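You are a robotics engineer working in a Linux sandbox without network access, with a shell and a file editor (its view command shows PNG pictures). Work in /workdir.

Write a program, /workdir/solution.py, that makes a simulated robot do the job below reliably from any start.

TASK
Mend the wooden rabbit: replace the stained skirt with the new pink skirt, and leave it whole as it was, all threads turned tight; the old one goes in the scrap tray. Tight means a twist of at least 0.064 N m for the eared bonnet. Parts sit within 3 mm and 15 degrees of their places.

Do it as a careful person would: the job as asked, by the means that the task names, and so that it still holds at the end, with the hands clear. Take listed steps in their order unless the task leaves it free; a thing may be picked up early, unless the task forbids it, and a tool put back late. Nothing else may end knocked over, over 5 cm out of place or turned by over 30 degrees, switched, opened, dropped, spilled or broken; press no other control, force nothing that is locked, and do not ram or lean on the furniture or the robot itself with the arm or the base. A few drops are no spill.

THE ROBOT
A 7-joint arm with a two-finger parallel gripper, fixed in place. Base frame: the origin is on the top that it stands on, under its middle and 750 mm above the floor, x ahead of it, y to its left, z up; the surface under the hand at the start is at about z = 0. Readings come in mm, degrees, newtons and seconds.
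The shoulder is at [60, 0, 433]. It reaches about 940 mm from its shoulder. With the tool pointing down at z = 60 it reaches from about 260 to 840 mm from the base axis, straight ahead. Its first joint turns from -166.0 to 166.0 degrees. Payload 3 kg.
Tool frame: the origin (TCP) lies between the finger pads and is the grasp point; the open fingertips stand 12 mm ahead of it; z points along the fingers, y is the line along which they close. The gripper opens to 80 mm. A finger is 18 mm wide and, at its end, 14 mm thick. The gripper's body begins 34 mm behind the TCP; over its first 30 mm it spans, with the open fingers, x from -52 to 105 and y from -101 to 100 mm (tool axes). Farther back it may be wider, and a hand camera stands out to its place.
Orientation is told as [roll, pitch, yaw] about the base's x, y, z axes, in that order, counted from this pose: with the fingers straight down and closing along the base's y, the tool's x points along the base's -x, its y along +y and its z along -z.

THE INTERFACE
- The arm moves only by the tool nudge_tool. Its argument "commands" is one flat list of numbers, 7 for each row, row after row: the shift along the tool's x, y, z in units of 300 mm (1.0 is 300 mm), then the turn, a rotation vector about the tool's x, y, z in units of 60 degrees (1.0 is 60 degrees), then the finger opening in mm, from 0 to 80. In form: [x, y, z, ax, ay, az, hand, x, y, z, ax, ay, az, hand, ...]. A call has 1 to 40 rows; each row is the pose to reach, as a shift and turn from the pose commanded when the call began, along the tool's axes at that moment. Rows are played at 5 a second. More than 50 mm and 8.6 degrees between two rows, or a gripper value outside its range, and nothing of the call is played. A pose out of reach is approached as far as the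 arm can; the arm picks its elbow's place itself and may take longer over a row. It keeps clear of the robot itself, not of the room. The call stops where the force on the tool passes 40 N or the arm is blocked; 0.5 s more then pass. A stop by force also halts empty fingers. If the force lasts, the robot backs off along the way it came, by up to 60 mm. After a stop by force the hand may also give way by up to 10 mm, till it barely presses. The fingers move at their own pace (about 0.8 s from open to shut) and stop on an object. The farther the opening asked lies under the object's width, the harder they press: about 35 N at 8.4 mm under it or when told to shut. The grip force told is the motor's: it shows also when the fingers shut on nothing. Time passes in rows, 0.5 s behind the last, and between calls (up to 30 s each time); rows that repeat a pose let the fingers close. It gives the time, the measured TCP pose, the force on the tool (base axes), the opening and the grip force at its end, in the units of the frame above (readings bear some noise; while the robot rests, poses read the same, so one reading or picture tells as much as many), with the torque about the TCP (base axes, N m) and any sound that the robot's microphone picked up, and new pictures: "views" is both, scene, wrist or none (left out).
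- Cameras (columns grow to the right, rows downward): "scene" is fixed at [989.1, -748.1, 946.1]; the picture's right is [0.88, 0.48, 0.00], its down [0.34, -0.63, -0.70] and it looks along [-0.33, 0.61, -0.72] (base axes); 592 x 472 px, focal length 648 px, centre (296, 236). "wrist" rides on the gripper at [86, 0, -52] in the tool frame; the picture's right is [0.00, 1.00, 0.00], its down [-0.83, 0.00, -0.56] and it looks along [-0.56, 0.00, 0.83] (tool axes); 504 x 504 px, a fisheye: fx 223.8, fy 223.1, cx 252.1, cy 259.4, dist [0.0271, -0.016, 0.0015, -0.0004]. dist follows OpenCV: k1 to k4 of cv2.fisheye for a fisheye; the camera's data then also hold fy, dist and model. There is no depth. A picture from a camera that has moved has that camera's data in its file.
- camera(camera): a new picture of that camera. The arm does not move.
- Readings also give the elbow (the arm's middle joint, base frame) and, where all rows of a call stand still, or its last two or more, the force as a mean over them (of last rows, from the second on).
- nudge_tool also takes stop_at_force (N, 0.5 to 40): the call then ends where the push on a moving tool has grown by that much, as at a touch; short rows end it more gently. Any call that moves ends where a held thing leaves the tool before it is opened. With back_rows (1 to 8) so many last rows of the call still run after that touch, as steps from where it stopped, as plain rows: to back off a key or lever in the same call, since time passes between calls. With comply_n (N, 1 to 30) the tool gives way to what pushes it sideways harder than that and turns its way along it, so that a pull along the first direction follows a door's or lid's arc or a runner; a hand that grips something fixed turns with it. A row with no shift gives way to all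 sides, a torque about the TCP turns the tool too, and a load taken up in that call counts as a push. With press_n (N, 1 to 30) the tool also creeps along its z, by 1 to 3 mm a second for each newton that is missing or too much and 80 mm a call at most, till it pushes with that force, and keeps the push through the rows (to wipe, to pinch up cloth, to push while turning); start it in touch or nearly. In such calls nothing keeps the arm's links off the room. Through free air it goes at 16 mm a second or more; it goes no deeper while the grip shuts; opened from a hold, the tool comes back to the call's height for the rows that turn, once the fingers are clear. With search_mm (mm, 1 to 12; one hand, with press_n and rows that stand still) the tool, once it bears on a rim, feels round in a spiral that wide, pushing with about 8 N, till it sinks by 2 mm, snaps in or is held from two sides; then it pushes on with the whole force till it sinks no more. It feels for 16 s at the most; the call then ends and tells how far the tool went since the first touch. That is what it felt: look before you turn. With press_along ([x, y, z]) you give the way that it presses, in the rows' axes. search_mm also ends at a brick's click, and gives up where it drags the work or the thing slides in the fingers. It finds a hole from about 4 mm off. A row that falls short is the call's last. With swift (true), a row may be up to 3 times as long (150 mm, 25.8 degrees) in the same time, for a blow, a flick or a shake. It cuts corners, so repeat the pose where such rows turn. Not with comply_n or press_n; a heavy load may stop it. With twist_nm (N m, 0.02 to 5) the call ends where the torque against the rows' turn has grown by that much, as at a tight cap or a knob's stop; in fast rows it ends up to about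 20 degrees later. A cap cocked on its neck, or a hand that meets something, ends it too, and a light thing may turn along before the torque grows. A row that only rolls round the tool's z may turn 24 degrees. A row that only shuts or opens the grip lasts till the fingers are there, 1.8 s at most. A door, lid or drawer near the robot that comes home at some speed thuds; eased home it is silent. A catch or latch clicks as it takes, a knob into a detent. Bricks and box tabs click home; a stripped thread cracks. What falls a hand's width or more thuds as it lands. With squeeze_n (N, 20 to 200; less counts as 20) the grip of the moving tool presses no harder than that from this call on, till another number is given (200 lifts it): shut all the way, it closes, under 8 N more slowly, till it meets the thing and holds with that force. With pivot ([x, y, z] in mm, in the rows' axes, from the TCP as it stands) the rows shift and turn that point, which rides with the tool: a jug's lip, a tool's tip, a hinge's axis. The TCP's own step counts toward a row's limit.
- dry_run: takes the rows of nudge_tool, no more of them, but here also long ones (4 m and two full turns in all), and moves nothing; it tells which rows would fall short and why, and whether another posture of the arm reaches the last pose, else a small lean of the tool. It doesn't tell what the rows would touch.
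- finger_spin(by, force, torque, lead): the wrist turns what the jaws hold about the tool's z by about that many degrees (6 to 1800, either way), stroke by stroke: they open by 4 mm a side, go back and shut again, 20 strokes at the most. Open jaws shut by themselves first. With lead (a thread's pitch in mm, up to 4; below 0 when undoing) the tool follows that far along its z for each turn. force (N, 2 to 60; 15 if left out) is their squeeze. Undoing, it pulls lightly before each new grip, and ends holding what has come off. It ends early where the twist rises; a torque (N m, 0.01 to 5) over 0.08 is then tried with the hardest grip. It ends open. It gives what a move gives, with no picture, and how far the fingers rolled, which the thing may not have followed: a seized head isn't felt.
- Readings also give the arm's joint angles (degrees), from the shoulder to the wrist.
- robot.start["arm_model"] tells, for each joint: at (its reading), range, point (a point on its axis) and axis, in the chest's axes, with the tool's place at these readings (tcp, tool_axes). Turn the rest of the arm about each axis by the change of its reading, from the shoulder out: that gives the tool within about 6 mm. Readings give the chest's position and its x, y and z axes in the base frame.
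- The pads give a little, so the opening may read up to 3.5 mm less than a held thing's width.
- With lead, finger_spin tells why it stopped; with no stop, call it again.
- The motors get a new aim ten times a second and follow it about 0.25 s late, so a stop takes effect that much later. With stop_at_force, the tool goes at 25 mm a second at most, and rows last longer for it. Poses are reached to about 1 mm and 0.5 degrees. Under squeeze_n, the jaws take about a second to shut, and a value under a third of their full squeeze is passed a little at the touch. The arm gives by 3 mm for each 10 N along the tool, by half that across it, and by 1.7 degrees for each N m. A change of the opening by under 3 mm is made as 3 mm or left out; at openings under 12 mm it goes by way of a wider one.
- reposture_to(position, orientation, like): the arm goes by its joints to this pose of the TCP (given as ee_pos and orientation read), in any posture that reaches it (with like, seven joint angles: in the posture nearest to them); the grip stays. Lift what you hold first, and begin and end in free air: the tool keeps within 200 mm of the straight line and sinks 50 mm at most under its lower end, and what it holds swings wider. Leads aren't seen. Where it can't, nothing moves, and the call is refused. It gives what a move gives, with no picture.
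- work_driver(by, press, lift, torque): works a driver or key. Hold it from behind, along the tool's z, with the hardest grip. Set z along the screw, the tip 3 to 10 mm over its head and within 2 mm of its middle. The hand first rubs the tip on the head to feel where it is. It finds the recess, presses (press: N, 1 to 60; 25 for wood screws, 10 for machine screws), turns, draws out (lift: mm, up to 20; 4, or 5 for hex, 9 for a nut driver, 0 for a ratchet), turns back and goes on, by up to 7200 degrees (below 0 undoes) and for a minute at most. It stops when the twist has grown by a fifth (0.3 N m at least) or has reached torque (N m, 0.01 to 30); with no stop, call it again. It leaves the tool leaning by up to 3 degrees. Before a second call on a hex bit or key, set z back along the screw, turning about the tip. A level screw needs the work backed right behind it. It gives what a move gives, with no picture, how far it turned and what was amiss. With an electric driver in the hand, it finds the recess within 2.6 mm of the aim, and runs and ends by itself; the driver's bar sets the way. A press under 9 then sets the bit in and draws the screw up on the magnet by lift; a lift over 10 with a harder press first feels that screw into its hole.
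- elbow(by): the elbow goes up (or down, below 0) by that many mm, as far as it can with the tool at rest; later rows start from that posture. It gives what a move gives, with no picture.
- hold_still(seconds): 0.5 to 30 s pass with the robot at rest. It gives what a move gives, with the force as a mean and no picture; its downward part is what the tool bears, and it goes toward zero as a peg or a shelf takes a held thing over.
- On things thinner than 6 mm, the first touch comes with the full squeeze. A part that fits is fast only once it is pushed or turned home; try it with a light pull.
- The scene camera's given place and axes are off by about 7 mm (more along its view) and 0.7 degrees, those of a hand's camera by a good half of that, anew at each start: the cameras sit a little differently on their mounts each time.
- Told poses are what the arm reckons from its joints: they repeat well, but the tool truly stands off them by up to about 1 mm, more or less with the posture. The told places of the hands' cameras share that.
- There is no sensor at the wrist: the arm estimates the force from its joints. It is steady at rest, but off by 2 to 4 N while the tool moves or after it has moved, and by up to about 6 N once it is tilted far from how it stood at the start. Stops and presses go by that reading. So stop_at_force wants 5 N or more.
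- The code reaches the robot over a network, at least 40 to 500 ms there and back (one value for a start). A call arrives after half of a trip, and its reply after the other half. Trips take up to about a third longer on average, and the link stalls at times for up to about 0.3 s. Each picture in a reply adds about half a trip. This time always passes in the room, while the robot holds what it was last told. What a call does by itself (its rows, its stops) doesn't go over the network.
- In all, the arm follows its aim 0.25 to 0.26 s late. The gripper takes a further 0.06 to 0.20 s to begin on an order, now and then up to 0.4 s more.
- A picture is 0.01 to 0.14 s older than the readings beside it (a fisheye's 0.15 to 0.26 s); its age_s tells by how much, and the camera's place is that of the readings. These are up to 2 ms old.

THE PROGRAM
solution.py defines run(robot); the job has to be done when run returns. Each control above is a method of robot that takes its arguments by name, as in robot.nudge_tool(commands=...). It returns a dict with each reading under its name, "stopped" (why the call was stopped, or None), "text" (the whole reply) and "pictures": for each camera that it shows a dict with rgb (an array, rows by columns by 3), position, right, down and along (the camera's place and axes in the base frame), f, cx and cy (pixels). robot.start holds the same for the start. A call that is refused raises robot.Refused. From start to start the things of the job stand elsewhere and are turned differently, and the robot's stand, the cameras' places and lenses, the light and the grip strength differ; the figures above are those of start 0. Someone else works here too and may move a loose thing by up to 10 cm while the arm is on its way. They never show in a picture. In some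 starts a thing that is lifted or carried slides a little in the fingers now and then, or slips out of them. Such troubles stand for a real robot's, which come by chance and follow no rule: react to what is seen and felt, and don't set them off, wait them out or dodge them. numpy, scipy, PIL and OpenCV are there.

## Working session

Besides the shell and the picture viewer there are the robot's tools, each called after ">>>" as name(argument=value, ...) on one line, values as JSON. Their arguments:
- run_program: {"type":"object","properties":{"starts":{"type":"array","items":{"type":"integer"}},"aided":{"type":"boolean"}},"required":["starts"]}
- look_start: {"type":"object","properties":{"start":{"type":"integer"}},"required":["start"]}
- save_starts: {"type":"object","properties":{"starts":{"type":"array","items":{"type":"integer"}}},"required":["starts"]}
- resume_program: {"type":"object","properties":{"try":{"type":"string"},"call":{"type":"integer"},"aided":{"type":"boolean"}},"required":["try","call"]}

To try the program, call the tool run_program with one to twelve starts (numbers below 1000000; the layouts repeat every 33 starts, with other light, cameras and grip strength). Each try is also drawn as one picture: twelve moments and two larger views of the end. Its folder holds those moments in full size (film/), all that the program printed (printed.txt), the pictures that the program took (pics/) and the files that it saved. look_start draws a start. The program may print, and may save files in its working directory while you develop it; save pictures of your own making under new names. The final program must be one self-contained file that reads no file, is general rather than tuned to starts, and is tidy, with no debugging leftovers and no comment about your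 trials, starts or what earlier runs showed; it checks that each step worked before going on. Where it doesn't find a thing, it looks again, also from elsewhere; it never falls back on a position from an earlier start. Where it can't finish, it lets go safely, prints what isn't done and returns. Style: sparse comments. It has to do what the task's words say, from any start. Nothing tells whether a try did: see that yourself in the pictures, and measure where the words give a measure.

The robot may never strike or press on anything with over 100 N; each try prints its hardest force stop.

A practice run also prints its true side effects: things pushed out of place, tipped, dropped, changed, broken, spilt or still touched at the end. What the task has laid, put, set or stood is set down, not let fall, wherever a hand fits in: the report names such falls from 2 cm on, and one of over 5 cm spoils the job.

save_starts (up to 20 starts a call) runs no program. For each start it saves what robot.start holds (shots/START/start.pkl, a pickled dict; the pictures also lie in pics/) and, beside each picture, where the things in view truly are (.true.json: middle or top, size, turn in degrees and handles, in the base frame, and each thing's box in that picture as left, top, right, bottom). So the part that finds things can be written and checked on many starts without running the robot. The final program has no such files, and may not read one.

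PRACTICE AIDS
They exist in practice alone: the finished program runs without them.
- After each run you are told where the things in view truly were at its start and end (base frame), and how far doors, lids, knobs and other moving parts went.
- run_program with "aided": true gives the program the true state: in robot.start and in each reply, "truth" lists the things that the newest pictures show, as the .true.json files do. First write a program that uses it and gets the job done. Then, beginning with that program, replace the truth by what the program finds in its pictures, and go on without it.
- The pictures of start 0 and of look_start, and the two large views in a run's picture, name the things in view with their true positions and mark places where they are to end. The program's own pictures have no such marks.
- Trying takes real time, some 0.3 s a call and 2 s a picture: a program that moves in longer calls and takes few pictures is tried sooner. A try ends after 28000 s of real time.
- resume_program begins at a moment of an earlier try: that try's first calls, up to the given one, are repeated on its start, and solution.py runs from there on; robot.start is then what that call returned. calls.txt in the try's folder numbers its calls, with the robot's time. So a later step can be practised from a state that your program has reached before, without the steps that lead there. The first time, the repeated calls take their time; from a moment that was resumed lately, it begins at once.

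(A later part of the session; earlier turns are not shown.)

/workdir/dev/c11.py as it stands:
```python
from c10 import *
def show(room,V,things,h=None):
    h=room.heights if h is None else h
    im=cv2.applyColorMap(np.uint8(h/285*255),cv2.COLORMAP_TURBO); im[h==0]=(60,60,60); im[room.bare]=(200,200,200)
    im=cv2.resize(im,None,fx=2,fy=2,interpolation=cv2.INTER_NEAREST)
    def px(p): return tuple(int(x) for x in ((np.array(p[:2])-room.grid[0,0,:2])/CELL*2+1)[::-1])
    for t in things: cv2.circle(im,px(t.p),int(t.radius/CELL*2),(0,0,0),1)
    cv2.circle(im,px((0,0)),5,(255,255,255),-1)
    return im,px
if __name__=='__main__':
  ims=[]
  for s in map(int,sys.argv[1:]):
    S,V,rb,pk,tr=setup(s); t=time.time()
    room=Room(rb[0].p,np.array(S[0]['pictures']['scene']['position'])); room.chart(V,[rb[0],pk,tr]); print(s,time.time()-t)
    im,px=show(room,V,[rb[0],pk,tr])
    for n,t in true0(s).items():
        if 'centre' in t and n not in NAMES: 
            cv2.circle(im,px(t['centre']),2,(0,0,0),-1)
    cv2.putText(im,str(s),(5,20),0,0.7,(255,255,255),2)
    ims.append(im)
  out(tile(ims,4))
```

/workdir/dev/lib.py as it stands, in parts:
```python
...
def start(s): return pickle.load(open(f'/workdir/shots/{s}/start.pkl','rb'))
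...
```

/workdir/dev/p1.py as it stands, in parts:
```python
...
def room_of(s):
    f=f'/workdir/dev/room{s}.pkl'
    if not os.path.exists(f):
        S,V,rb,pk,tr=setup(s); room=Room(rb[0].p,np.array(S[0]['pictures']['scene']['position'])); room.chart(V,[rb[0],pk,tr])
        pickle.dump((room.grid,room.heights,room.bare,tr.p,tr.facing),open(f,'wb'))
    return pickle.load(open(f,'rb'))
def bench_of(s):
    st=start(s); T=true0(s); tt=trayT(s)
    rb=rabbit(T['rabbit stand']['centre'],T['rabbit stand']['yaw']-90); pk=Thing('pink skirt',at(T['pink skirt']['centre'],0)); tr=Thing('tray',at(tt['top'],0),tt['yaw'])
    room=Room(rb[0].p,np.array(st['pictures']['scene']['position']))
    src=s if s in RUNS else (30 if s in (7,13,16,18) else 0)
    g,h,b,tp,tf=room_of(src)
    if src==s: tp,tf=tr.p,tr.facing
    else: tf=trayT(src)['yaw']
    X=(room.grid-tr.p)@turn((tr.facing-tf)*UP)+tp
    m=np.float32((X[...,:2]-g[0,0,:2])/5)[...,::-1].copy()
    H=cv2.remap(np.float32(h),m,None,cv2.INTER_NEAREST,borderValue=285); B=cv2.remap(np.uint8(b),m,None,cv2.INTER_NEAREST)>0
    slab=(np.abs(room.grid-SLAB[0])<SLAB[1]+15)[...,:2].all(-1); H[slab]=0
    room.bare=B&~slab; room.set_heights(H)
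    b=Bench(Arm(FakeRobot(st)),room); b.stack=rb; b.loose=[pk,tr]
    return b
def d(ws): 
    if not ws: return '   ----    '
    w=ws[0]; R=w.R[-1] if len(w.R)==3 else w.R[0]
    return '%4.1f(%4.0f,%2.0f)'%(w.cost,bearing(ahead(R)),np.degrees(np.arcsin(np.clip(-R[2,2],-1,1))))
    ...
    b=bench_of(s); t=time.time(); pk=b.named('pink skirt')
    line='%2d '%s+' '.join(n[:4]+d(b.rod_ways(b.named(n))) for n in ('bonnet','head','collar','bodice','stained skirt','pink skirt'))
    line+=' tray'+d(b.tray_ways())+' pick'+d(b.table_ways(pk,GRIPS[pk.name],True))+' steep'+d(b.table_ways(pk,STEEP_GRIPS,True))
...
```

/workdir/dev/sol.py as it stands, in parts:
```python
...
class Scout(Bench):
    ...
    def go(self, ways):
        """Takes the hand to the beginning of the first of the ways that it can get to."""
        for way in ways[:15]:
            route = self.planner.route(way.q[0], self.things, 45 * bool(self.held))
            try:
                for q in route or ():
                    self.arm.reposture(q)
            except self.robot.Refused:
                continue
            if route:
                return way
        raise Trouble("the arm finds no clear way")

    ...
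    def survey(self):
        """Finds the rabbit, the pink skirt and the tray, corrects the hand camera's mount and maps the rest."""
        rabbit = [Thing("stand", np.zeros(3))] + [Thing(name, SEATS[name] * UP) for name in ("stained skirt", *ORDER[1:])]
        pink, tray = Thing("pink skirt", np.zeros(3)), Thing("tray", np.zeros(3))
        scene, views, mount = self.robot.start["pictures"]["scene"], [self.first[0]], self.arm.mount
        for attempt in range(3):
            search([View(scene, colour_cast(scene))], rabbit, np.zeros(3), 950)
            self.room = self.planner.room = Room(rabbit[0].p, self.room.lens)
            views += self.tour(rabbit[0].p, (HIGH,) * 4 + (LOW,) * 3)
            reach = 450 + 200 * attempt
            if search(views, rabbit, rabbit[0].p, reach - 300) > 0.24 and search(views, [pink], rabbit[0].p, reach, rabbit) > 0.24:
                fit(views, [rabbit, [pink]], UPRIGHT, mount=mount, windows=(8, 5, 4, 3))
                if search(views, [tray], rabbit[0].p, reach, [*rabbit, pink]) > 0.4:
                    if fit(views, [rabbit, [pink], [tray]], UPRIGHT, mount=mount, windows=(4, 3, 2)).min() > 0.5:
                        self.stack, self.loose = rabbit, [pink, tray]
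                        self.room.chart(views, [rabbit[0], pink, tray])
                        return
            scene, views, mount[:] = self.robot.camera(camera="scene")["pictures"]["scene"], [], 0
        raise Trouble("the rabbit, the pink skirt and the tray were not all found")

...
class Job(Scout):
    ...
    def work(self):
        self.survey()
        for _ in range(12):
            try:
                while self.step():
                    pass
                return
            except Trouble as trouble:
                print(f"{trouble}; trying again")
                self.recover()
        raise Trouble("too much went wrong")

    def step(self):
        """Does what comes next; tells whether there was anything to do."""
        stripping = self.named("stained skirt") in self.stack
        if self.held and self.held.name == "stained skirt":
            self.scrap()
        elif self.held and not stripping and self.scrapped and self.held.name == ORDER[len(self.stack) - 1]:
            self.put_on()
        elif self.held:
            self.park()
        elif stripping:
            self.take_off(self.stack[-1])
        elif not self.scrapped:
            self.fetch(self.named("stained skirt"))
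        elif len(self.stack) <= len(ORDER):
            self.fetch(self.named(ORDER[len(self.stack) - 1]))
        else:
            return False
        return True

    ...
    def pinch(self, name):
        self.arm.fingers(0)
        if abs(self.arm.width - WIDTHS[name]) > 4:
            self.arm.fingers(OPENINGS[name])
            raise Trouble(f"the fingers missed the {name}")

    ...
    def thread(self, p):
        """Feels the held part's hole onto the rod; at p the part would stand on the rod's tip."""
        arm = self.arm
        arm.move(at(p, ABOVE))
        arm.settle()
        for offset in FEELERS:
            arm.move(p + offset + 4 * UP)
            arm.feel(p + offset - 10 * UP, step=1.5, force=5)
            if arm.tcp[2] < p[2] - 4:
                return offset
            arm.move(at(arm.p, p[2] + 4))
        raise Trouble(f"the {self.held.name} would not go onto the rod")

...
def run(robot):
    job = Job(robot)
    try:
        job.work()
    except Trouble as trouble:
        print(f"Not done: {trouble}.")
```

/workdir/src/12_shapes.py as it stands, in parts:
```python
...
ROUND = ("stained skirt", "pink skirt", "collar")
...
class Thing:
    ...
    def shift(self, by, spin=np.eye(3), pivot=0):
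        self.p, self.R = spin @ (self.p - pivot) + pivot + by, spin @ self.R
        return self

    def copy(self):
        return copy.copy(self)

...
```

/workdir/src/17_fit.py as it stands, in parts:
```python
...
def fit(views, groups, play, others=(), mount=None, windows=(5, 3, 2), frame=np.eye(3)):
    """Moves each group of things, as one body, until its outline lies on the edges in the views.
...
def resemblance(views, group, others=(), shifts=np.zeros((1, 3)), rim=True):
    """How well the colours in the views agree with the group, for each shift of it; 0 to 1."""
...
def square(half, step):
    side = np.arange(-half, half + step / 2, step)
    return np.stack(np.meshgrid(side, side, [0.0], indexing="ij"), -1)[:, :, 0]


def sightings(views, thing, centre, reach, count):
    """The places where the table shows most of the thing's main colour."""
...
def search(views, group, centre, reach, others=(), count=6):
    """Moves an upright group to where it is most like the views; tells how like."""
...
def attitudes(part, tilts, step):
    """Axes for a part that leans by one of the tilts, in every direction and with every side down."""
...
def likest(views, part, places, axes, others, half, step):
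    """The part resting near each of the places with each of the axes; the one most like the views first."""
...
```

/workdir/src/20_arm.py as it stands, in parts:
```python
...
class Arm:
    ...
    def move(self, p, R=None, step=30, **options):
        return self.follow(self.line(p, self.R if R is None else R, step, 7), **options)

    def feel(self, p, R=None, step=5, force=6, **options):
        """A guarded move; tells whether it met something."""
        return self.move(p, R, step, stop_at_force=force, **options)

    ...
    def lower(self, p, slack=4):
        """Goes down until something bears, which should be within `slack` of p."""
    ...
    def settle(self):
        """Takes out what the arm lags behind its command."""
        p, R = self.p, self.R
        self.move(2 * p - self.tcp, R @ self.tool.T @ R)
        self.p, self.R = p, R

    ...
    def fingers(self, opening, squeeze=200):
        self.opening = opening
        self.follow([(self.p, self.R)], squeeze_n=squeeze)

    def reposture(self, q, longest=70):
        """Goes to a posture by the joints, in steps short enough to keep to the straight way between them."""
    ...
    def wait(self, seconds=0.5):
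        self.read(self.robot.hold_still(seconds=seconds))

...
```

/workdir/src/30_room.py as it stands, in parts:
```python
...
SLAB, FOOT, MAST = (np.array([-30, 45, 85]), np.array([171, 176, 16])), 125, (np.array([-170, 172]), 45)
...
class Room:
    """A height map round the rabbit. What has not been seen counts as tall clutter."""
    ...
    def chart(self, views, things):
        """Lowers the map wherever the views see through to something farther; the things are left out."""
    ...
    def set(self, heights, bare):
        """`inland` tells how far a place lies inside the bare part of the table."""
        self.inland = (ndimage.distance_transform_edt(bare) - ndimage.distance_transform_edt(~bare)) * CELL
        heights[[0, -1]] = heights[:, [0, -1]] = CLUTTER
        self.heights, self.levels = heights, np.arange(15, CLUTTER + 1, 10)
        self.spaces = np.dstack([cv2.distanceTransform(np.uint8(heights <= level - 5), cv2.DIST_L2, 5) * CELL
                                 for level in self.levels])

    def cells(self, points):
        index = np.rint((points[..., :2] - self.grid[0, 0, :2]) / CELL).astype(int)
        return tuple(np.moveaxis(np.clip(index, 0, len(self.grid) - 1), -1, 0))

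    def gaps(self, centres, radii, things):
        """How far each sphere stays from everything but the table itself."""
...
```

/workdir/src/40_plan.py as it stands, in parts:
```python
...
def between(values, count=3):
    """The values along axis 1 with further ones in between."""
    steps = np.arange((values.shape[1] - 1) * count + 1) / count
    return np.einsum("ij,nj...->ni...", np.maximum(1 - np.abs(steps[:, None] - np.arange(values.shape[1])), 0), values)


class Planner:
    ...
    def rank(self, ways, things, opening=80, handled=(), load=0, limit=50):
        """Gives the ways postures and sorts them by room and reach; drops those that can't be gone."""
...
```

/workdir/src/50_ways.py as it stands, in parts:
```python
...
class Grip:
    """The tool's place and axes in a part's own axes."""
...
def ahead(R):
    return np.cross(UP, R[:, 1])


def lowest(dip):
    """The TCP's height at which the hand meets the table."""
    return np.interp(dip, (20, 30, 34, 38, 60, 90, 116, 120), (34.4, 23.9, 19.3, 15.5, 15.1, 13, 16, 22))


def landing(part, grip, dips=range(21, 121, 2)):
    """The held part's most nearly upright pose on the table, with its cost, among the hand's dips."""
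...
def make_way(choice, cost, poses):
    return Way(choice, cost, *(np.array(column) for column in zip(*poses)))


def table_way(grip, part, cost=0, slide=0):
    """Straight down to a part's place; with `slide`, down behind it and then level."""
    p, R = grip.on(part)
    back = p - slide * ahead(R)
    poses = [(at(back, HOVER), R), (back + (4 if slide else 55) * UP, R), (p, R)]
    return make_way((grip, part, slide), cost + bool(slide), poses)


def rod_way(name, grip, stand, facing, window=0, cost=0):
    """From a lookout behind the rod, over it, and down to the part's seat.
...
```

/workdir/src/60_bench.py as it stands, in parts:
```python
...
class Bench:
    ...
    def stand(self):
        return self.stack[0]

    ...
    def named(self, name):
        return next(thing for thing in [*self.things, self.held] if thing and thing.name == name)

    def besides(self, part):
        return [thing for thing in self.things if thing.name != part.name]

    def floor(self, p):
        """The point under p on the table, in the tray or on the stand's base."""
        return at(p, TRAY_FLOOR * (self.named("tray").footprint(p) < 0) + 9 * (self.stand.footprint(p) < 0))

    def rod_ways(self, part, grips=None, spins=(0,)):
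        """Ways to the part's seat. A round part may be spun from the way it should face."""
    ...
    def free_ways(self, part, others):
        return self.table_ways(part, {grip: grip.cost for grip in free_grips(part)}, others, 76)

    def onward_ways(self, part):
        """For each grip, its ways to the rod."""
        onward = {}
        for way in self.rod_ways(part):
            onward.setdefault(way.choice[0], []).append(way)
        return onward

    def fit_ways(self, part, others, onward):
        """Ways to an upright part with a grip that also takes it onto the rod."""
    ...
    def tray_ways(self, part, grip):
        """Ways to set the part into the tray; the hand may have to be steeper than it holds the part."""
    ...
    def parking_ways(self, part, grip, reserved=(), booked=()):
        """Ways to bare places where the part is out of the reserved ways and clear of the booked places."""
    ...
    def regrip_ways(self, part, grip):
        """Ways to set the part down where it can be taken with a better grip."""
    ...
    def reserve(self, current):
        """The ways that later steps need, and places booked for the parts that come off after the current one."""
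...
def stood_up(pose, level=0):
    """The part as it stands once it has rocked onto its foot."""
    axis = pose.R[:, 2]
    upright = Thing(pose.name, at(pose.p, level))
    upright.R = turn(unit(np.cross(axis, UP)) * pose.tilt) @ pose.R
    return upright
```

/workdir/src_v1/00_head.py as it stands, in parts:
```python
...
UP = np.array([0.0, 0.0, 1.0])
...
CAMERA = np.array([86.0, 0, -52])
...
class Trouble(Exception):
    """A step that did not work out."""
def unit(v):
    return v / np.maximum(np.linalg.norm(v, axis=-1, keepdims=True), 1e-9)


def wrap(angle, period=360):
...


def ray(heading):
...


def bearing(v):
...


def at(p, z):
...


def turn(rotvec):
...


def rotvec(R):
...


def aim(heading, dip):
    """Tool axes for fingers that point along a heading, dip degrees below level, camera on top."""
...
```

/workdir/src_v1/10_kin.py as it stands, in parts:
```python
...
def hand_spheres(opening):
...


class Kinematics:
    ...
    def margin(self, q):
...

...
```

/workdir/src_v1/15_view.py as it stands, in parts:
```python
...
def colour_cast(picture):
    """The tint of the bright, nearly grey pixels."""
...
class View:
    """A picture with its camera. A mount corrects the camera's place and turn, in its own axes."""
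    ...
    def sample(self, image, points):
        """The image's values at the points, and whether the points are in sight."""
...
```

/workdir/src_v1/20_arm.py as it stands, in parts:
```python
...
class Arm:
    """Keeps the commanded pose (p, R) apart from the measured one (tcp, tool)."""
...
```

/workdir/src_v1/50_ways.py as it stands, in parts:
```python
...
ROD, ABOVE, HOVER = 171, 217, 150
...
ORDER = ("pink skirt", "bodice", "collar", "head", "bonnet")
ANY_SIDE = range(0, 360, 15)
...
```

```bash
cd /workdir; cat > src/70_look.py <<'EOF'


# ---------------------------------------------------------------- keeping track of things

# Places for the hand camera to look from: how far beside the thing, and how high.
HIGH, LOW, NEAR, BESIDE = ((120, 620), (300, 600)), ((110, 428), (240, 413)), ((130, 225), (170, 205)), ((180, 300),)
GAZES = ((0, 90), (0, 105), (180, 55), (180, 40), (90, 60), (270, 60))
# How freely a fit may shift (mm) and turn (degrees) a thing.
UPRIGHT, NUDGED, TUMBLED = np.array([8, 8, 0, 0, 0, 10]), np.array([8, 8, 0, 0, 0, 3]), np.array([5, 5, 2, 10, 10, 10])
IN_HAND, ON_ROD = np.array([3, 0.5, 3, 0.7, 4, 5]), np.array([0.5, 0.5, 2, 0, 0, 10])


class Scout(Bench):
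    def __init__(self, robot):
        self.robot, arm = robot, Arm(robot)
        super().__init__(arm, Room(np.zeros(3), np.array(robot.start["pictures"]["scene"]["position"])))
        self.first = View(robot.start["pictures"]["wrist"], arm.cast), arm.tcp, arm.tool
        self.lost, self.way, self.failed = [], None, []

    def go(self, ways):
        """Takes the hand to the beginning of the best of the ways that it can get to."""
        def cost(way):
            return way.cost + sum(6 * np.exp(-np.abs(way.q - q).max() / 20) for q in self.failed if q.shape == way.q.shape)

        for self.way in sorted(ways, key=cost)[:15]:
            goal, load = self.way.q[0], 45 * bool(self.held)
            route = load and self.planner.route(goal, self.things, load, True) or self.planner.route(goal, self.things, load)
            try:
                for q in route or ():
                    self.arm.reposture(q)
            except self.robot.Refused:
                continue
            if route:
                return self.way
        raise Trouble("the arm finds no clear way")

    def tour(self, centre, tiers, spread=330):
        """One view from each of the tiers, so that they show as much as can be of the place round the centre."""
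        arm, (first, p, R) = self.arm, self.first
        ways = []
        for tier in set(tiers):
            for side, (reach, height), (spin, dip) in product(range(0, 360, 30), tier, GAZES):
                tool, lens = aim(side + spin, dip), at(centre, height) + reach * ray(side)
                ways.append(make_way((lens, tier), 0, [(lens - tool @ CAMERA, tool)]))
        ways = self.planner.rank(ways, self.things, load=45 * bool(self.held), limit=300)
        probes = (square(420, 60).reshape(-1, 1, 3) + np.outer((40, 150, 260), UP)).reshape(-1, 3) * spread / 330
        need = np.exp(-(np.linalg.norm(probes[:, :2] + 0.3 * spread * unit(centre[:2]), axis=1) / spread) ** 2)
        probes += centre
        sights = [first.sample(first.open, (probes[None] - way.p[0]) @ way.R[0] @ R.T + p)[1][0]
                  * unit(way.choice[0] - probes)[:, 2] ** 2 for way in ways]
        taken, views = [], []

        def cost(way, sight, tier):
            novelty = min((np.linalg.norm(way.choice[0] - old.choice[0]) / min(200, 1.5 * spread)
                           + np.linalg.norm(rotvec(way.R[0] @ old.R[0].T)) / 90 for old in taken), default=0)
            travel = np.abs(way.q[0] - arm.q).max() / 150 + np.linalg.norm(way.q[0] - arm.q) / 400
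            strain = 6 * np.exp(-arm.kin.margin(way.q[0]) / 7)
            return 9 * (way.choice[1] != tier) + travel + strain - novelty - 6 * sight @ need / need.sum()

        for tier in tiers:
            for way, sight in zip(ways, sights):
                way.cost = cost(way, sight, tier)
            taken.append(self.go(ways))
            need *= 1 - 0.6 * next(sight for way, sight in zip(ways, sights) if way is taken[-1])
            views.append(self.look())
        return views

    def scene(self):
        picture = self.robot.camera(camera="scene")["pictures"]["scene"]
        return View(picture, colour_cast(picture))

    def survey(self):
        """Finds the rabbit, the pink skirt and the tray, corrects the hand camera's mount and maps the rest."""
        rabbit = [Thing("stand", np.zeros(3))] + [Thing(name, PARTS[name].seat * UP) for name in ("stained skirt", *ORDER[1:])]
        pink, tray = Thing("pink skirt", np.zeros(3)), Thing("tray", np.zeros(3))
        views, mount = [self.first[0]], self.arm.mount
        for attempt in range(3):
            search([self.scene()], rabbit, np.zeros(3), 950)
            self.room = self.planner.room = Room(rabbit[0].p, self.room.lens)
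            views += self.tour(rabbit[0].p, (HIGH,) * 4 + (LOW,) * 3)
            reach = 450 + 200 * attempt
            if search(views, rabbit, rabbit[0].p, reach - 300) > 0.24 and search(views, [pink], rabbit[0].p, reach, rabbit) > 0.24:
                fit(views, [rabbit, [pink]], UPRIGHT, mount=mount, windows=(8, 5, 4, 3))
                if search(views, [tray], rabbit[0].p, reach, [*rabbit, pink]) > 0.4:
                    if fit(views, [rabbit, [pink], [tray]], UPRIGHT, mount=mount, windows=(4, 3, 2)).min() > 0.5:
                        self.stack, self.loose = rabbit, [pink, tray]
                        self.room.chart(views, [rabbit[0], pink, tray])
                        return
            views, mount[:] = [], 0
        raise Trouble("the rabbit, the pink skirt and the tray were not all found")

    def look(self):
        view = self.arm.look()
        if self.held:
            self.held.R = self.arm.tool @ self.grip.R.T
            self.held.p = self.arm.tcp - self.held.R @ self.grip.p
        return view

    def hiders(self, group):
        names = [thing.name for thing in group]
        return [thing for thing in [*self.things, self.held] if thing and thing.name not in names]

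    def match(self, views, group, play, windows=(8, 5, 3, 2), frame=np.eye(3)):
        """Fits copies of the group to the views. Gives them with a score from 0 to 2, by outline and by colour."""
        trial, others = [thing.copy() for thing in group], self.hiders(group)
        outline = fit(views, [trial], play, others, windows=windows, frame=frame)[0]
        colour = resemblance(views, trial, others)[0]
        return (outline + colour) * (outline > 0.5 and colour > 0.15), trial

    @staticmethod
    def adopt(group, trial):
        for thing, new in zip(group, trial):
            thing.p, thing.R = new.p, new.R

    def locate(self, group, view=None, play=NUDGED, slack=10):
        """Measures the group's place from here; it counts as lost if it isn't about where it was."""
        score, trial = self.match([view or self.look()], group, play, (10, 6, 3, 2))
        if not score or np.linalg.norm(trial[0].p - group[0].p) > slack:
            self.lost.append(group[0])
            raise Trouble(f"the {group[0].name} is not where it was")
        self.adopt(group, trial)

    def find_fixture(self, thing):
        """Looks for the rabbit or the tray round where it was."""
        group = self.stack if thing is self.stand else [thing]
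        views = self.tour(thing.p, (LOW,) * 3, 220)
        trial = [member.copy() for member in group]
        search(views, trial, thing.p, 200, self.hiders(group))
        score, trial = self.match(views, trial, UPRIGHT)
        if not score:
            raise Trouble(f"the {thing.name} is not in sight")
        self.adopt(group, trial)

    def seated(self, views, part):
        """The score and pose of the part on its seat, facing the way that is most like the views."""
        seat = at(self.stand.p, PARTS[part.name].seat)
        axes = [part.R] if part.name in ROUND and part.tilt < 1 else attitudes(part, [0], 30)
        trials = likest(views, part, [seat], axes, self.hiders([part]), 0, 1)
        rivals = [trial for trial in trials if abs(wrap(trial.facing - trials[0].facing)) > 90]
        score, (pose,) = max((self.match(views, [trial], ON_ROD, (5, 3, 2)) for trial in trials[:2] + rivals[:1]), key=lambda m: m[0])
        return score, pose

    def dropped(self, views, part, centre, reach):
        """The score and rough pose of the part on the table, however it lies."""
        places = [self.floor(p) for p in sightings(views, part, centre, reach, 10) if self.room.inland[self.room.cells(p)] > -20]
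        axes = [*attitudes(part, [0], 120), *attitudes(part, [95], 90)]
        trials = likest(views, part, places[:5], axes, self.hiders([part]), 16, 4)
        return max(((resemblance(views, [trial], self.hiders([part]))[0], trial) for trial in trials[:1]), default=(0, part))

    def lying(self, views, part):
        """The score and pose of a part whose place on the table is roughly known."""
        place, others, matches = self.floor(part.middle), self.hiders([part]), []
        tilts = (90, 110) if part.name in ROUND or part.name == "bonnet" else (35, 65, 90, 115, 145)
        for group, count in (([0], 3), ([180] * (part.name not in ("bonnet", "collar")), 2), (tilts, 6)):
            trials = likest(views, part, [place], attitudes(part, group, 30), others, 9, 3)
            matches += [self.match(views, [trial], TUMBLED) for trial in trials[:count]]
        score, (pose,) = max(matches, key=lambda m: m[0])
        if pose.tilt < 10 or pose.tilt > 170 and part.name == "collar":
            score, (pose,) = self.match(views, [Thing(part.name, self.floor(pose.middle), pose.facing)], UPRIGHT, (4, 3, 2))
        return score, pose

    def find_part(self, part):
        """Looks for a part that has dropped or been moved. Tells whether it is on the rod."""
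        if part in self.loose:
            self.loose.remove(part)
        centre, views = at(part.middle, 0), []
        next_up = len(self.stack) <= len(ORDER) and PARTS[part.name].seat == PARTS[ORDER[len(self.stack) - 1]].seat
        for tiers, reach in (((LOW,) * 3, 220), ((HIGH,) * 3 + (LOW,) * 2, 480)):
            views += self.tour(centre, tiers, min(reach, 330))
            score, stack = self.match(views, self.stack, NUDGED)
            self.adopt(self.stack, stack if score else self.stack)
            on_rod, seated = self.seated(views, part) if next_up else (0, part)
            like, rough = self.dropped(views, part, centre, reach)
            if on_rod and resemblance(views, [seated], self.stack)[0] > 0.8 * like:
                self.adopt([part], [seated])
                self.stack.append(part)
                return True
            if like > 0.2:
                self.loose.append(rough)
                try:
                    score, pose = self.lying(self.tour(at(rough.middle, 0), (NEAR,) * 3, 60), rough)
                finally:
                    self.loose.remove(rough)
                if score:
                    self.adopt([part], [pose])
                    self.loose.append(part)
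                    return False
        raise Trouble(f"the {part.name} is not in sight")

    def check_grip(self, view):
        """Measures how the held part sits in the fingers; tells whether that could be seen."""
        tool = self.arm.tool
        score, trial = self.match([view], [self.held], IN_HAND, (12, 8, 4, 3), np.stack([ahead(tool), tool[:, 1], UP], 1))
        if score:
            self.adopt([self.held], trial)
            self.grip = Grip.of(self.held, self.arm.tcp, tool)
        return bool(score)
EOF
cat > src/80_job.py <<'EOF'


# ---------------------------------------------------------------- the job

PITCH, THREAD, PRESS = 1.0, 1080, 1.3
FEELERS = [np.zeros(3), *(1.6 * ray(np.arange(0, 360, 60))), *(3.1 * ray(np.arange(15, 360, 30)))]


class Job(Scout):
    """`wrong` is the lowest part that has to come off the rod, `turns` how many degrees the bonnet is screwed on."""

    def __init__(self, robot):
        super().__init__(robot)
        self.wrong, self.turns = None, THREAD
        self.upset = self.fit_grip = self.scrapped = self.tight = self.checked = False

    def work(self):
        for _ in range(30):
            try:
                while self.step():
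                    pass
                return
            except Trouble as trouble:
                print(f"{trouble}; trying again")
                if self.way and not self.lost and not isinstance(trouble, Slip):
                    self.failed.append(self.way.q)
                self.upset, self.way = True, None
        raise Trouble("too much went wrong")

    def step(self):
        """Does what comes next; tells whether there was anything to do."""
        if self.upset:
            self.recover()
        elif not self.stack:
            self.survey()
            self.wrong = self.stack[1]
        elif self.lost:
            self.find(self.lost[0])
        elif self.held and self.fit_grip and self.held.name == "stained skirt":
            self.scrap()
        elif self.held and self.fit_grip and self.held.name == self.next_part():
            self.put_on()
        elif self.held:
            self.park()
        elif self.wrong in self.stack:
            self.take_off(self.stack[-1])
        elif self.next_part():
            self.fetch(self.named(self.next_part()))
        elif not self.tight:
            self.tighten()
        elif not self.checked:
            self.inspect()
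        else:
            return False
        return True

    def next_part(self):
        if self.wrong in self.stack or len(self.stack) > len(ORDER):
            return None
        return ORDER[len(self.stack) - 1] if self.scrapped else "stained skirt"

    def recover(self):
        """Sees whether the part is still in the hand, and takes the hand up into free air."""
        arm = self.arm
        arm.wait(1)
        if self.held and arm.width < arm.least:
            self.lost.append(self.held)
            self.held = None
        if not self.held:
            arm.least = -1
            arm.fingers(max(arm.opening, 66))
        if arm.p[2] < ABOVE - 3:
            arm.reach(at(arm.p, ABOVE), force=9)
        self.upset = False

    def find(self, thing):
        if thing.name in ("stand", "tray"):
            self.find_fixture(thing)
        elif self.find_part(thing) and self.wrong not in self.stack:
            self.wrong = thing
        self.lost.remove(thing)

    def pinch(self, name, width):
        self.arm.fingers(0)
        if abs(self.arm.width - width) > 4 if width else self.arm.width < 4:
            raise Trouble(f"the fingers missed the {name}")

    def grasp(self, part, fit_grip=True):
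        """Shuts the fingers on the part, which they centre."""
        arm = self.arm
        try:
            self.pinch(part.name, fit_grip and PARTS[part.name].width)
        except Trouble:
            self.lost += [part] * (part in self.loose)
            raise
        across = arm.tool[:, 1]
        part.shift(at(across, 0) * (across @ (arm.tcp - part.middle)))
        (self.stack if part in self.stack else self.loose).remove(part)
        self.held, self.grip, self.fit_grip = part, Grip.of(part, arm.tcp, arm.tool), fit_grip
        arm.least = 0.5 * arm.width
        self.wrong = None if part is self.wrong else self.wrong

    def put(self, onto, pose):
        """Counts the held part as standing at the pose."""
        self.adopt([self.held], [pose])
        onto.append(self.held)
        self.held, self.arm.least = None, -1

    def descend(self, grip, part, slide=0, thing=None):
        """Goes down to just over the grip on the part, which lies as the thing does that is measured on the way."""
        arm, thing = self.arm, thing or part
        for stage in (0, 1):
            before = thing.copy()
            self.locate([thing])
            if part is not thing:
                part.shift(thing.p - before.p)
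            way = table_way(grip, part, slide=slide)
            arm.move(at(way.p[stage], arm.p[2]), way.R[0])
            arm.reach(way.p[1] if stage == 0 else way.p[2] + 3 * UP if part is thing else way.p[2] + 12 * UP)
        return way

    def lift_away(self, slide=0):
        arm = self.arm
        if slide:
            arm.reach(arm.p + 4 * UP - slide * ahead(arm.R))
        arm.reach(at(arm.p, 80))
        arm.move(at(arm.p, HOVER))

    def fetch(self, part):
        arm, others = self.arm, self.besides(part)
        ways = [] if part.name == "stained skirt" else self.fit_ways(part, others, self.onward_ways(part))
        fit_grip = bool(ways) and ways[0].cost < 22 or part.name == "stained skirt" and part.tilt < 1
        if not (fit_grip and ways):
            ways = self.free_ways(part, others)
        grip, _, slide = self.go(ways).choice
        arm.fingers(PARTS[part.name].opening if fit_grip else 76)
        way = self.descend(grip, part, slide)
        if arm.feel(way.p[2], step=1.5, force=5):
            arm.move(arm.p + 0.7 * UP)
        self.grasp(part, fit_grip)
        self.lift_away(slide)

    def park(self):
        arm, part = self.arm, self.held
        self.check_grip(self.look())
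        ways = self.parking_ways(part, self.grip, *self.reserve(part)) if self.fit_grip else self.regrip_ways(part, self.grip)
        planned = self.go(ways or self.parking_ways(part, self.grip))
        self.check_grip(self.look())
        pose = landing(part, self.grip, np.degrees(np.arctan2(-arm.R[2, 2], arm.R[2, 0])) + np.arange(-6, 7))[1]
        pose.shift(at(planned.choice[1].middle, 0), turn(bearing(ahead(arm.R)) * UP))
        p, R = self.grip.on(pose)
        arm.move(at(p, HOVER), R)
        arm.lower(p, 8)
        self.put(self.loose, stood_up(pose) if pose.tilt < 70 else pose)
        self.lost += [part] * (pose.tilt > 5)
        arm.fingers(PARTS[part.name].opening if self.fit_grip else 76)
        self.lift_away()
        if not self.lost:
            self.locate([part])

    def scrap(self):
        arm, part, tray = self.arm, self.held, self.named("tray")
        self.check_grip(self.look())
        ways = self.tray_ways(part, self.grip)
        self.fit_grip = bool(ways)
        pose = self.go(ways).choice[1].copy()
        self.descend(self.grip, pose, thing=tray)
        arm.lower(self.grip.on(pose)[0], 8)
        self.put(self.loose, stood_up(pose, TRAY_FLOOR))
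        arm.fingers(63)
        self.lift_away()
        self.locate([part], slack=18)
        self.scrapped = True

    def over_rod(self, part, grips=None, spins=(0,)):
        """Takes the hand over the rod, measuring the rabbit on the way. Gives the way down and its choices."""
        arm = self.arm
        grip, facing, window = self.go(self.rod_ways(part, grips, spins)).choice
        facing -= self.stand.facing
        if not self.held:
            arm.fingers(PARTS[part.name].opening)
        for stage in (0, 1):
            view = self.look()
            if self.held and stage == 0:
                self.fit_grip = self.check_grip(view) and self.held.tilt < 25
                if not self.fit_grip:
                    raise Trouble(f"the {part.name} has slid in the fingers")
                grip = self.grip
            self.locate(self.stack, view)
            way = rod_way(part.name, grip, self.stand, facing + self.stand.facing, window)
            arm.move(way.p[stage], way.R[0])
            if stage == 0:
                arm.reach(way.p[1])
        return way

    def screw(self, angle, roll, window, lift=-PRESS):
        """Turns the gripped bonnet in strokes. Pressing on it keeps the stand from turning along.

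        The hand's roll, which is told back, stays within a quarter turn of `window`."""
        arm, bonnet, sense = self.arm, self.stack[-1], np.sign(angle)
        while angle:
            if 90 + sense * (window - roll) < min(abs(angle), 30):
                arm.fingers(PARTS["bonnet"].opening)
                arm.roll(-180 * sense, rate=20)
                roll -= 180 * sense
                self.pinch("bonnet", PARTS["bonnet"].width)
            stroke = sense * min(abs(angle), 100 + sense * (window - roll))
            arm.roll(stroke, lift, PITCH, 8 if abs(angle) > 60 else 3)
            arm.p = arm.p - lift * UP
            bonnet.shift(PITCH * stroke / 360 * UP, turn(stroke * UP), bonnet.p)
            angle, roll, self.turns = angle - stroke, roll + stroke, self.turns - stroke
        return roll

    def grip_bonnet(self):
        way = self.over_rod(self.stack[-1])
        self.arm.reach(way.p[2] + PITCH * (THREAD - self.turns) / 360 * UP)
        self.arm.settle()
        self.pinch("bonnet", PARTS["bonnet"].width)
        self.tight = self.checked = False
        return way

    def leave_rod(self, way):
        self.arm.reach(at(self.arm.p, ABOVE))
        self.arm.move(way.p[0], way.R[0])

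    def take_off(self, part):
        arm = self.arm
        if part.name != "bonnet":
            way = self.over_rod(part)
            arm.reach(way.p[-1])
            self.grasp(part)
            return self.leave_rod(way)
        way = self.grip_bonnet()
        roll = self.screw(max(self.turns - 35, 0), 0, way.choice[2])
        self.screw(self.turns + 20, roll, way.choice[2], PRESS)
        self.turns, low, wrong = 0, arm.p, self.wrong
        self.grasp(part)
        stuck = arm.feel(at(low, ABOVE), step=2, force=7) and arm.feel(at(low, ABOVE), step=2, force=5)
        lifted = [thing.copy().shift((arm.tcp[2] - low[2]) * UP) for thing in self.stack]
        view = self.look()
        if stuck or self.match([view], lifted, NUDGED / 8)[0] > self.match([view], self.stack, NUDGED / 8)[0]:
            arm.move(low, step=2)
            self.put(self.stack, Thing(part.name, at(self.stand.p, PARTS[part.name].seat), part.facing))
            self.wrong, self.turns = wrong, 30
            raise Trouble("the bonnet is still on its thread")
        self.leave_rod(way)

    def thread(self, p):
        """Feels the held part's hole onto the rod; at p the part would stand on the rod's tip."""
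        arm = self.arm
        arm.settle()
        for offset in FEELERS:
            arm.move(p + offset + 4 * UP)
            arm.feel(p + offset - 10 * UP, step=1.5, force=5)
            if arm.tcp[2] < p[2] - 4:
                return offset
            arm.move(at(arm.p, p[2] + 4))
        self.fit_grip = False
        raise Trouble(f"the {self.held.name} would not go onto the rod")

    def put_on(self):
        arm, part = self.arm, self.held
        self.check_grip(self.look())
        spins = ANY_SIDE if part.name in ROUND else (0,)
        if not self.rod_ways(part, [self.grip], spins):
            self.fit_grip = False
            return
        way = self.over_rod(part, [self.grip], spins)
        _, facing, window = way.choice
        offset = self.thread(self.grip.on(Thing(part.name, at(self.stand.p, ROD), facing))[0])
        pose = Thing(part.name, at(self.stand.p, PARTS[part.name].seat), facing)
        if part.name == "bonnet":
            rise = PITCH * THREAD / 360 * UP
            arm.lower(way.p[2] + offset + rise)
            self.put(self.stack, pose.shift(rise))
            self.screw(40 - THREAD, 0, window)
        else:
            for p, R in zip(way.p[2:-1], way.R[2:-1]):
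                arm.reach(p + offset, R, force=9, squeeze_n=20 if part.name == "pink skirt" else 200)
            arm.lower(way.p[-1] + offset)
            self.put(self.stack, pose)
        arm.fingers(PARTS[part.name].opening)
        self.leave_rod(way)
        self.measure_top()

    def measure_top(self):
        """Measures the rabbit's top part and the rest of it, each by itself."""
        view, top = self.look(), self.stack[-1:]
        for group, play in ((self.stack[:-1], UPRIGHT), (top, ON_ROD * (0, 0, 0, 0, 0, top[0].name not in ROUND))):
            top[0].p = at(self.stand.p, top[0].p[2])
            score, trial = self.match([view], group, play)
            self.adopt(group, trial if score else group)

    def tighten(self):
        """Turns the bonnet home. It is tight once it drags the whole rabbit round against the table's friction."""
        way, bonnet = self.grip_bonnet(), self.stack[-1]
        facing, owed = self.stand.facing, THREAD - self.turns
        owed += wrap(bonnet.facing - facing - owed, 180) * (owed > 0)
        self.screw(-max(owed, 0) - 11, 0, way.choice[2])
        self.arm.fingers(PARTS["bonnet"].opening)
        self.leave_rod(way)
        self.turns = THREAD
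        for thing in self.stack[:-1]:
            thing.shift(0, turn(-5 * UP), thing.p)
        self.measure_top()
        self.tight = wrap(facing - self.stand.facing) > 5.5
        if not self.tight:
            raise Trouble("the bonnet is not tight yet")

    def inspect(self):
        """Looks at the rabbit from all sides; a part that sits askew has to be put on again."""
        views = self.tour(at(self.stand.p, 90), (BESIDE,) * 3, 90)
        for group in (self.stack, self.stack[:1]):
            score, trial = self.match(views, group, UPRIGHT)
            self.adopt(group, trial if score else group)
        for part in [part for part in self.stack[:1:-1] if part.name not in ROUND]:
            score, pose = self.seated(views, part)
            if score and (abs(wrap(pose.facing - self.stand.facing)) > 11 or abs(pose.p[2] - PARTS[part.name].seat) > 2.5):
                self.wrong, part.R = part, pose.R
        self.checked = True
        self.arm.reach(self.arm.p + 60 * UP) if self.wrong is None else None

    def give_up(self):
        """Sets down what the hand holds, if it can, and tells what is left undone."""
        try:
            self.recover()
            if self.held:
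                self.fit_grip = False
                self.park()
        except Trouble as trouble:
            print(f"The hand could not be cleared: {trouble}.")
        on = [part.name for part in self.stack[1:]]
        undone = [f"the {name} is not on the rabbit" for name in ORDER if name not in on]
        undone += ["the stained skirt is not in the tray"] * (not self.scrapped) + ["the bonnet is not tight"] * (not self.tight)
        print("Not done: " + ("; ".join(undone) or "the rabbit has not been checked") + ".")


def run(robot):
    job = Job(robot)
    try:
        job.work()
    except Trouble as trouble:
        print(f"Giving up: {trouble}.")
        job.give_up()
EOF
cat src/*.py > /tmp/a.py; python -m pyflakes /tmp/a.py 2>/dev/null | head; python -m py_compile /tmp/a.py; sed -i 's/room.bare=B&~slab; room.set_heights(H)/room.set(H,B\&~slab)/' dev/p1.py; cat > dev/p6.py <<'EOF'
from p1 import *
def place(b,part,way):
    pose=stood_up(way.choice[1]); part.p,part.R=pose.p,pose.R; b.loose.append(part); b.held=None
for s in (map(int,sys.argv[1:]) if sys.argv[1:] else range(33)):
    b=bench_of(s); t=time.time(); line='%2d'%s
    for name in ('bonnet','head','collar','bodice'):
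        part=b.stack[-1]; ws=b.rod_ways(part)
        if not ws: line+=' NO ROD '+name; break
        g=ws[0].choice[0]; b.stack.pop(); b.held=part
        ps=b.parking_ways(part,g,*b.reserve(part))
        if not ps: line+=' NO PARK '+name; break
        line+=' |%s %.1f/%.1f'%(name[:4],ws[0].cost,ps[0].cost)
        place(b,part,ps[0])
    else:
        pk=b.named('pink skirt'); st=b.stack[1]; ws=b.rod_ways(st); b.stack.pop()
        line+=' | st'+d(ws)+' tray'+d(b.tray_ways(st,ws[0].choice[0]) if ws else [])
        for name in ORDER:
            part=b.named(name); o=b.besides(part); ws=b.fit_ways(part,o,b.onward_ways(part))
            line+=' |%s %s'%(name[:4],'%.1f'%ws[0].cost if ws else '-')
            if not ws or ws[0].cost>22:
                ws=b.free_ways(part,o); line+=' free'+d(ws)
                if ws:
                    b.loose.remove(part); rs=b.regrip_ways(part,ws[0].choice[0]); b.loose.append(part); line+=' regrip'+d(rs)
            b.loose.remove(part); part.p,part.R=at(b.stand.p,PARTS[name].seat),b.stand.R; b.stack.append(part)
    print(line,'%.0fs'%(time.time()-t),flush=True)
EOF
cd dev; (python p6.py 0 7 8 10 > /tmp/o1 2>&1 &  python p6.py 15 30 11 12 > /tmp/o2 2>&1; wait); cat /tmp/o1 /tmp/o2
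```

```text
 0 |bonn 0.8/4.3 |head 0.4/4.0 |coll 0.5/2.5 |bodi 1.1/2.1 | st 3.2(  84,20) tray 3.6( 150,55) |pink 1.0 |bodi 2.1 |coll 1.3 |head 2.1 |bonn 2.3 10s
 7 |bonn 2.3/5.7 |head 0.7/6.2 |coll 0.6/4.2 |bodi 0.7/5.2 | st 1.2(  98,20) tray 3.4( 120,55) |pink 8.8 |bodi 3.0 |coll 1.5 |head 2.4 |bonn 4.7 9s
 8 |bonn 5.8/5.0 |head 1.8/6.5 |coll 0.7/3.9 |bodi 1.9/4.4 | st 1.0( 119,20) tray 3.4(-120,55) |pink - free 2.8( 135,90) regrip13.4(  90,89) |bodi 4.5 |coll 3.2 |head 4.8 |bonn 7.8 12s
10 |bonn 5.6/6.5 |head 1.0/10.5 |coll 0.7/4.2 |bodi 0.9/5.5 | st 1.4(  99,20) tray 3.4(-120,55) |pink 5.4 |bodi 3.6 |coll 2.7 |head 4.7 |bonn 7.6 8s
15 |bonn 5.8/6.9 |head 1.7/8.5 |coll 0.8/4.3 |bodi 1.7/5.3 | st 1.3( 142,20) tray 3.5( 165,55) |pink - free   ----     |bodi 4.2 |coll 2.1 |head 5.8 |bonn 7.8 7s
30 |bonn 6.9/8.1 |head 2.6/5.9 |coll 0.8/4.3 |bodi 2.5/5.4 | st 0.9( 140,20) tray 3.3( 120,55) |pink - free 3.6(  90,80) regrip 9.2(-165,81) |bodi 4.7 |coll 1.9 |head 4.5 |bonn 9.1 11s
11 |bonn 5.5/5.3 |head 1.3/5.3 |coll 0.7/2.8 |bodi 1.1/6.1 | st 1.2(  37,20) tray 3.4(  30,55) |pink 2.4 |bodi 3.5 |coll 1.6 |head 4.6 |bonn 7.6 9s
12 |bonn 0.8/2.8 |head 0.5/2.7 |coll 0.6/1.8 |bodi 3.0/2.2 | st 1.6(  85,20) tray 3.6( 150,55) |pink 5.1 |bodi 4.4 |coll 1.3 |head 1.2 |bonn 1.6 10s
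```

```bash
cd /workdir/dev; cat > p7.py <<'EOF'
from p1 import *
def draw(b,name,extra=()):
    r=b.room; H=r.heights; im=np.zeros(H.shape+(3,),np.uint8); im[:]=np.clip(60+H[...,None]*0.68,0,255); im[H==0]=(40,40,90); im[r.inland>0]=(60,120,170)
    k=4; im=cv2.resize(im,None,fx=k,fy=k,interpolation=cv2.INTER_NEAREST)
    P=lambda p:(int(((p[1]-r.grid[0,0,1])/5+.5)*k),int(((p[0]-r.grid[0,0,0])/5+.5)*k))
    for t in b.things:
        if t.name=='tray': cv2.polylines(im,[np.array([P(t.p+t.R@np.array(c)) for c in ((60,50,0),(-60,50,0),(-60,-50,0),(60,-50,0))])],True,(0,0,0),2)
        else: cv2.circle(im,P(t.middle),int(t.radius*k/5),(255,0,255) if 'pink' in t.name else (0,255,0),1)
    a,c=SLAB; cv2.rectangle(im,P(a-c),P(a+c),(255,255,0),1); cv2.circle(im,P((0,0)),int(FOOT*k/5),(255,255,0),1)
    for p in extra: cv2.circle(im,P(p),2,(0,0,255),-1)
    cv2.imwrite(name,im[::-1,::-1]); return im[::-1,::-1]
if __name__=='__main__':
    s=int(sys.argv[1]); b=bench_of(s); im=draw(b,'/tmp/map.png'); print(b.stand.p,b.named('pink skirt').p)
    sc=cv2.resize(start(s)['pictures']['scene']['rgb'][...,::-1],None,fx=1.7,fy=1.7)
    cv2.imwrite('/tmp/map.png',np.hstack([im[:802],sc[:802]]))
EOF
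python p7.py 15
```

```text
[269. 188.   0.] [146. 225.   0.]
```

View /tmp/map.png

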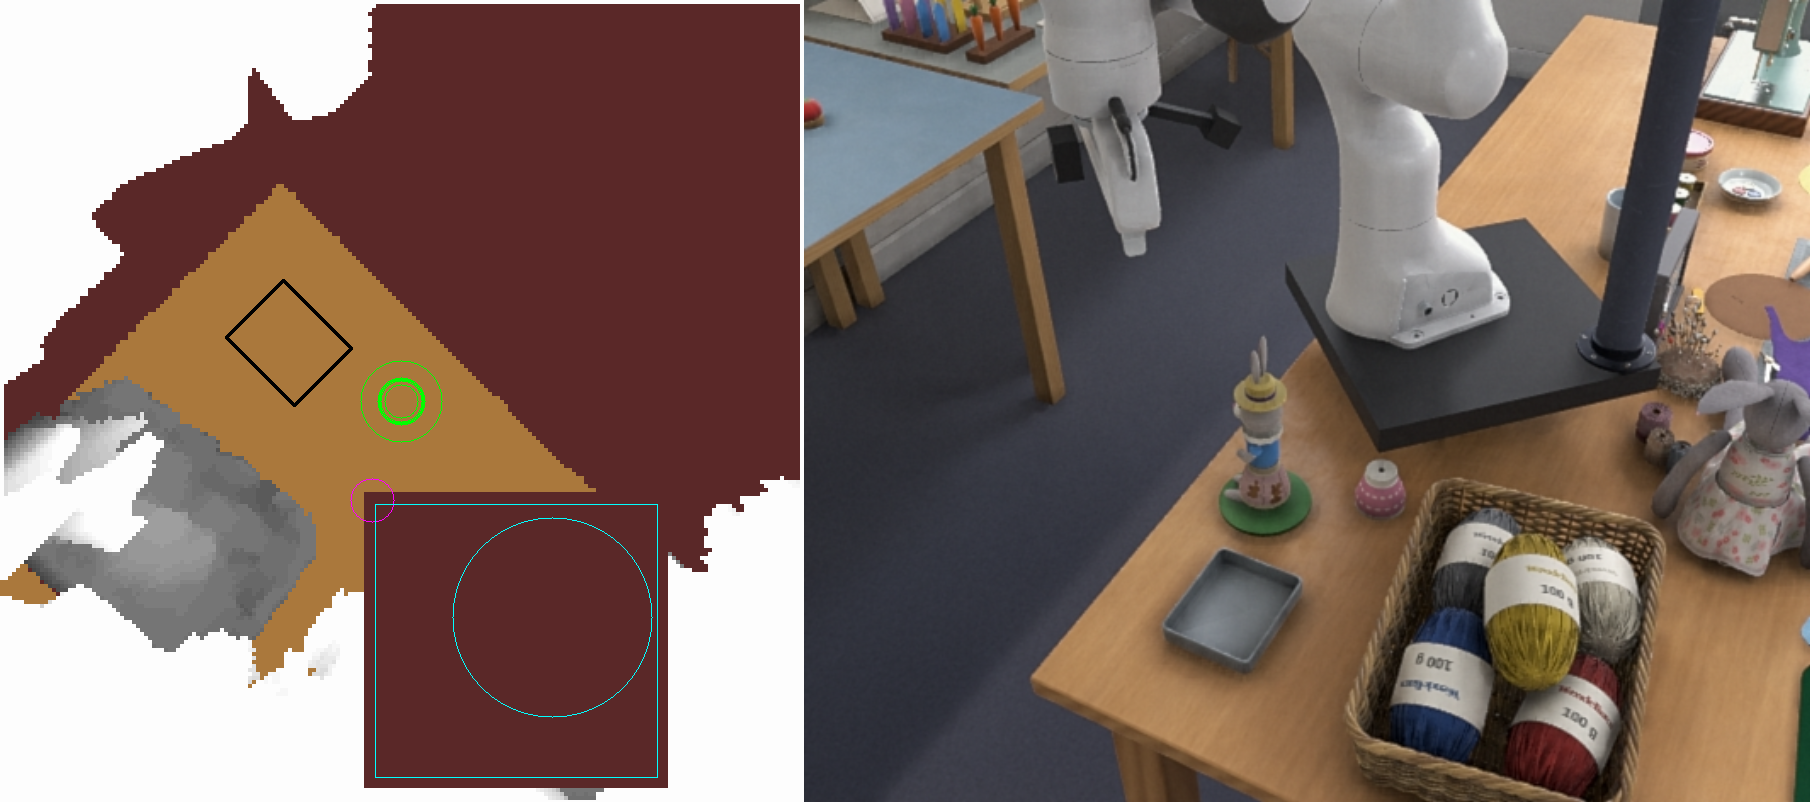

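```bash
cd /workdir/dev; cat > p8.py <<'EOF'
from p1 import *
s=int(sys.argv[1]); b=bench_of(s); pk=b.named('pink skirt'); b.stack=b.stack[:1]; o=b.besides(pk)
for opening,h,back in ((76,21,0),(66,21,0),(66,21,8),(50,44,0),(50,44,6)):
  for roll in (0,-15,15):
    ways=[];keys=[]
    for hd,dip,slide in product(range(120,270,5),(21,25,33,45,55,65),(0,45,80)):
        R=aim(hd,dip)@turn([0,0,roll]); p=pk.p+h*UP-back*R[:,2]
        hs=hand_spheres(opening)
        if (p+hs[:,:3]@R.T)[:,2].min()-20<-18 or p[2]<lowest(dip): continue
        ways.append(table_way(Grip.of(pk,p,R),pk,0,slide)); keys.append((hd,dip,slide))
    hs=hand_spheres(opening)
    P,R=(np.array([getattr(w,k) for w in ways]) for k in 'pR')
    g=b.room.gaps(between(P[:,:,None]+hs[:,:3]@R.swapaxes(-1,-2)),hs[:,3],o).min((1,2))
    ws=b.planner.rank(ways,o,opening)
    i=np.argsort(-g)[:3]
    print(opening,h,back,roll,[(keys[k],round(g[k])) for k in i],'->',len(ws),d(ws),ws and ws[0].choice[2])
EOF
python p8.py 15
```

```text
76 21 0 0 [((175, 55, 45), 5), ((180, 55, 45), 2), ((190, 45, 0), -3)] -> 0    ----     []
76 21 0 -15 [((170, 55, 45), 2), ((165, 55, 45), 2), ((180, 55, 0), 1)] -> 0    ----     []
76 21 0 15 [((185, 55, 45), 1), ((190, 65, 45), -2), ((200, 45, 0), -3)] -> 0    ----     []
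66 21 0 0 [((175, 55, 45), 5), ((180, 55, 45), 2), ((190, 45, 0), -3)] -> 0    ----     []
66 21 0 -15 [((170, 55, 45), 2), ((165, 55, 45), 2), ((180, 55, 0), 1)] -> 0    ----     []
66 21 0 15 [((185, 55, 45), 1), ((190, 65, 45), -2), ((200, 45, 0), -3)] -> 0    ----     []
66 21 8 0 [((180, 65, 45), 3), ((175, 55, 45), 2), ((260, 65, 0), 2)] -> 3  9.5(-100,65) 0
66 21 8 -15 [((180, 55, 0), 5), ((165, 55, 45), 3), ((175, 55, 0), 2)] -> 0    ----     []
66 21 8 15 [((185, 55, 45), 3), ((190, 65, 45), 2), ((195, 55, 0), -1)] -> 0    ----     []
50 44 0 0 [((175, 55, 45), 3), ((180, 65, 45), 3), ((250, 65, 0), 2)] -> 2  9.6(-110,65) 0
50 44 0 -15 [((165, 55, 45), 6), ((170, 55, 45), 4), ((235, 65, 0), 4)] -> 7  9.0(-111,65) 0
50 44 0 15 [((265, 65, 0), 2), ((185, 55, 45), 1), ((185, 45, 45), -1)] -> 0    ----     []
50 44 6 0 [((180, 65, 45), 4), ((175, 55, 45), 3), ((255, 65, 0), 3)] -> 2  9.2(-105,65) 0
50 44 6 -15 [((170, 65, 45), 6), ((235, 65, 0), 6), ((165, 55, 45), 4)] -> 35  6.8(-108,55) 0
50 44 6 15 [((185, 55, 45), 0), ((190, 65, 45), 0), ((265, 65, 0), -2)] -> 0    ----     []
```

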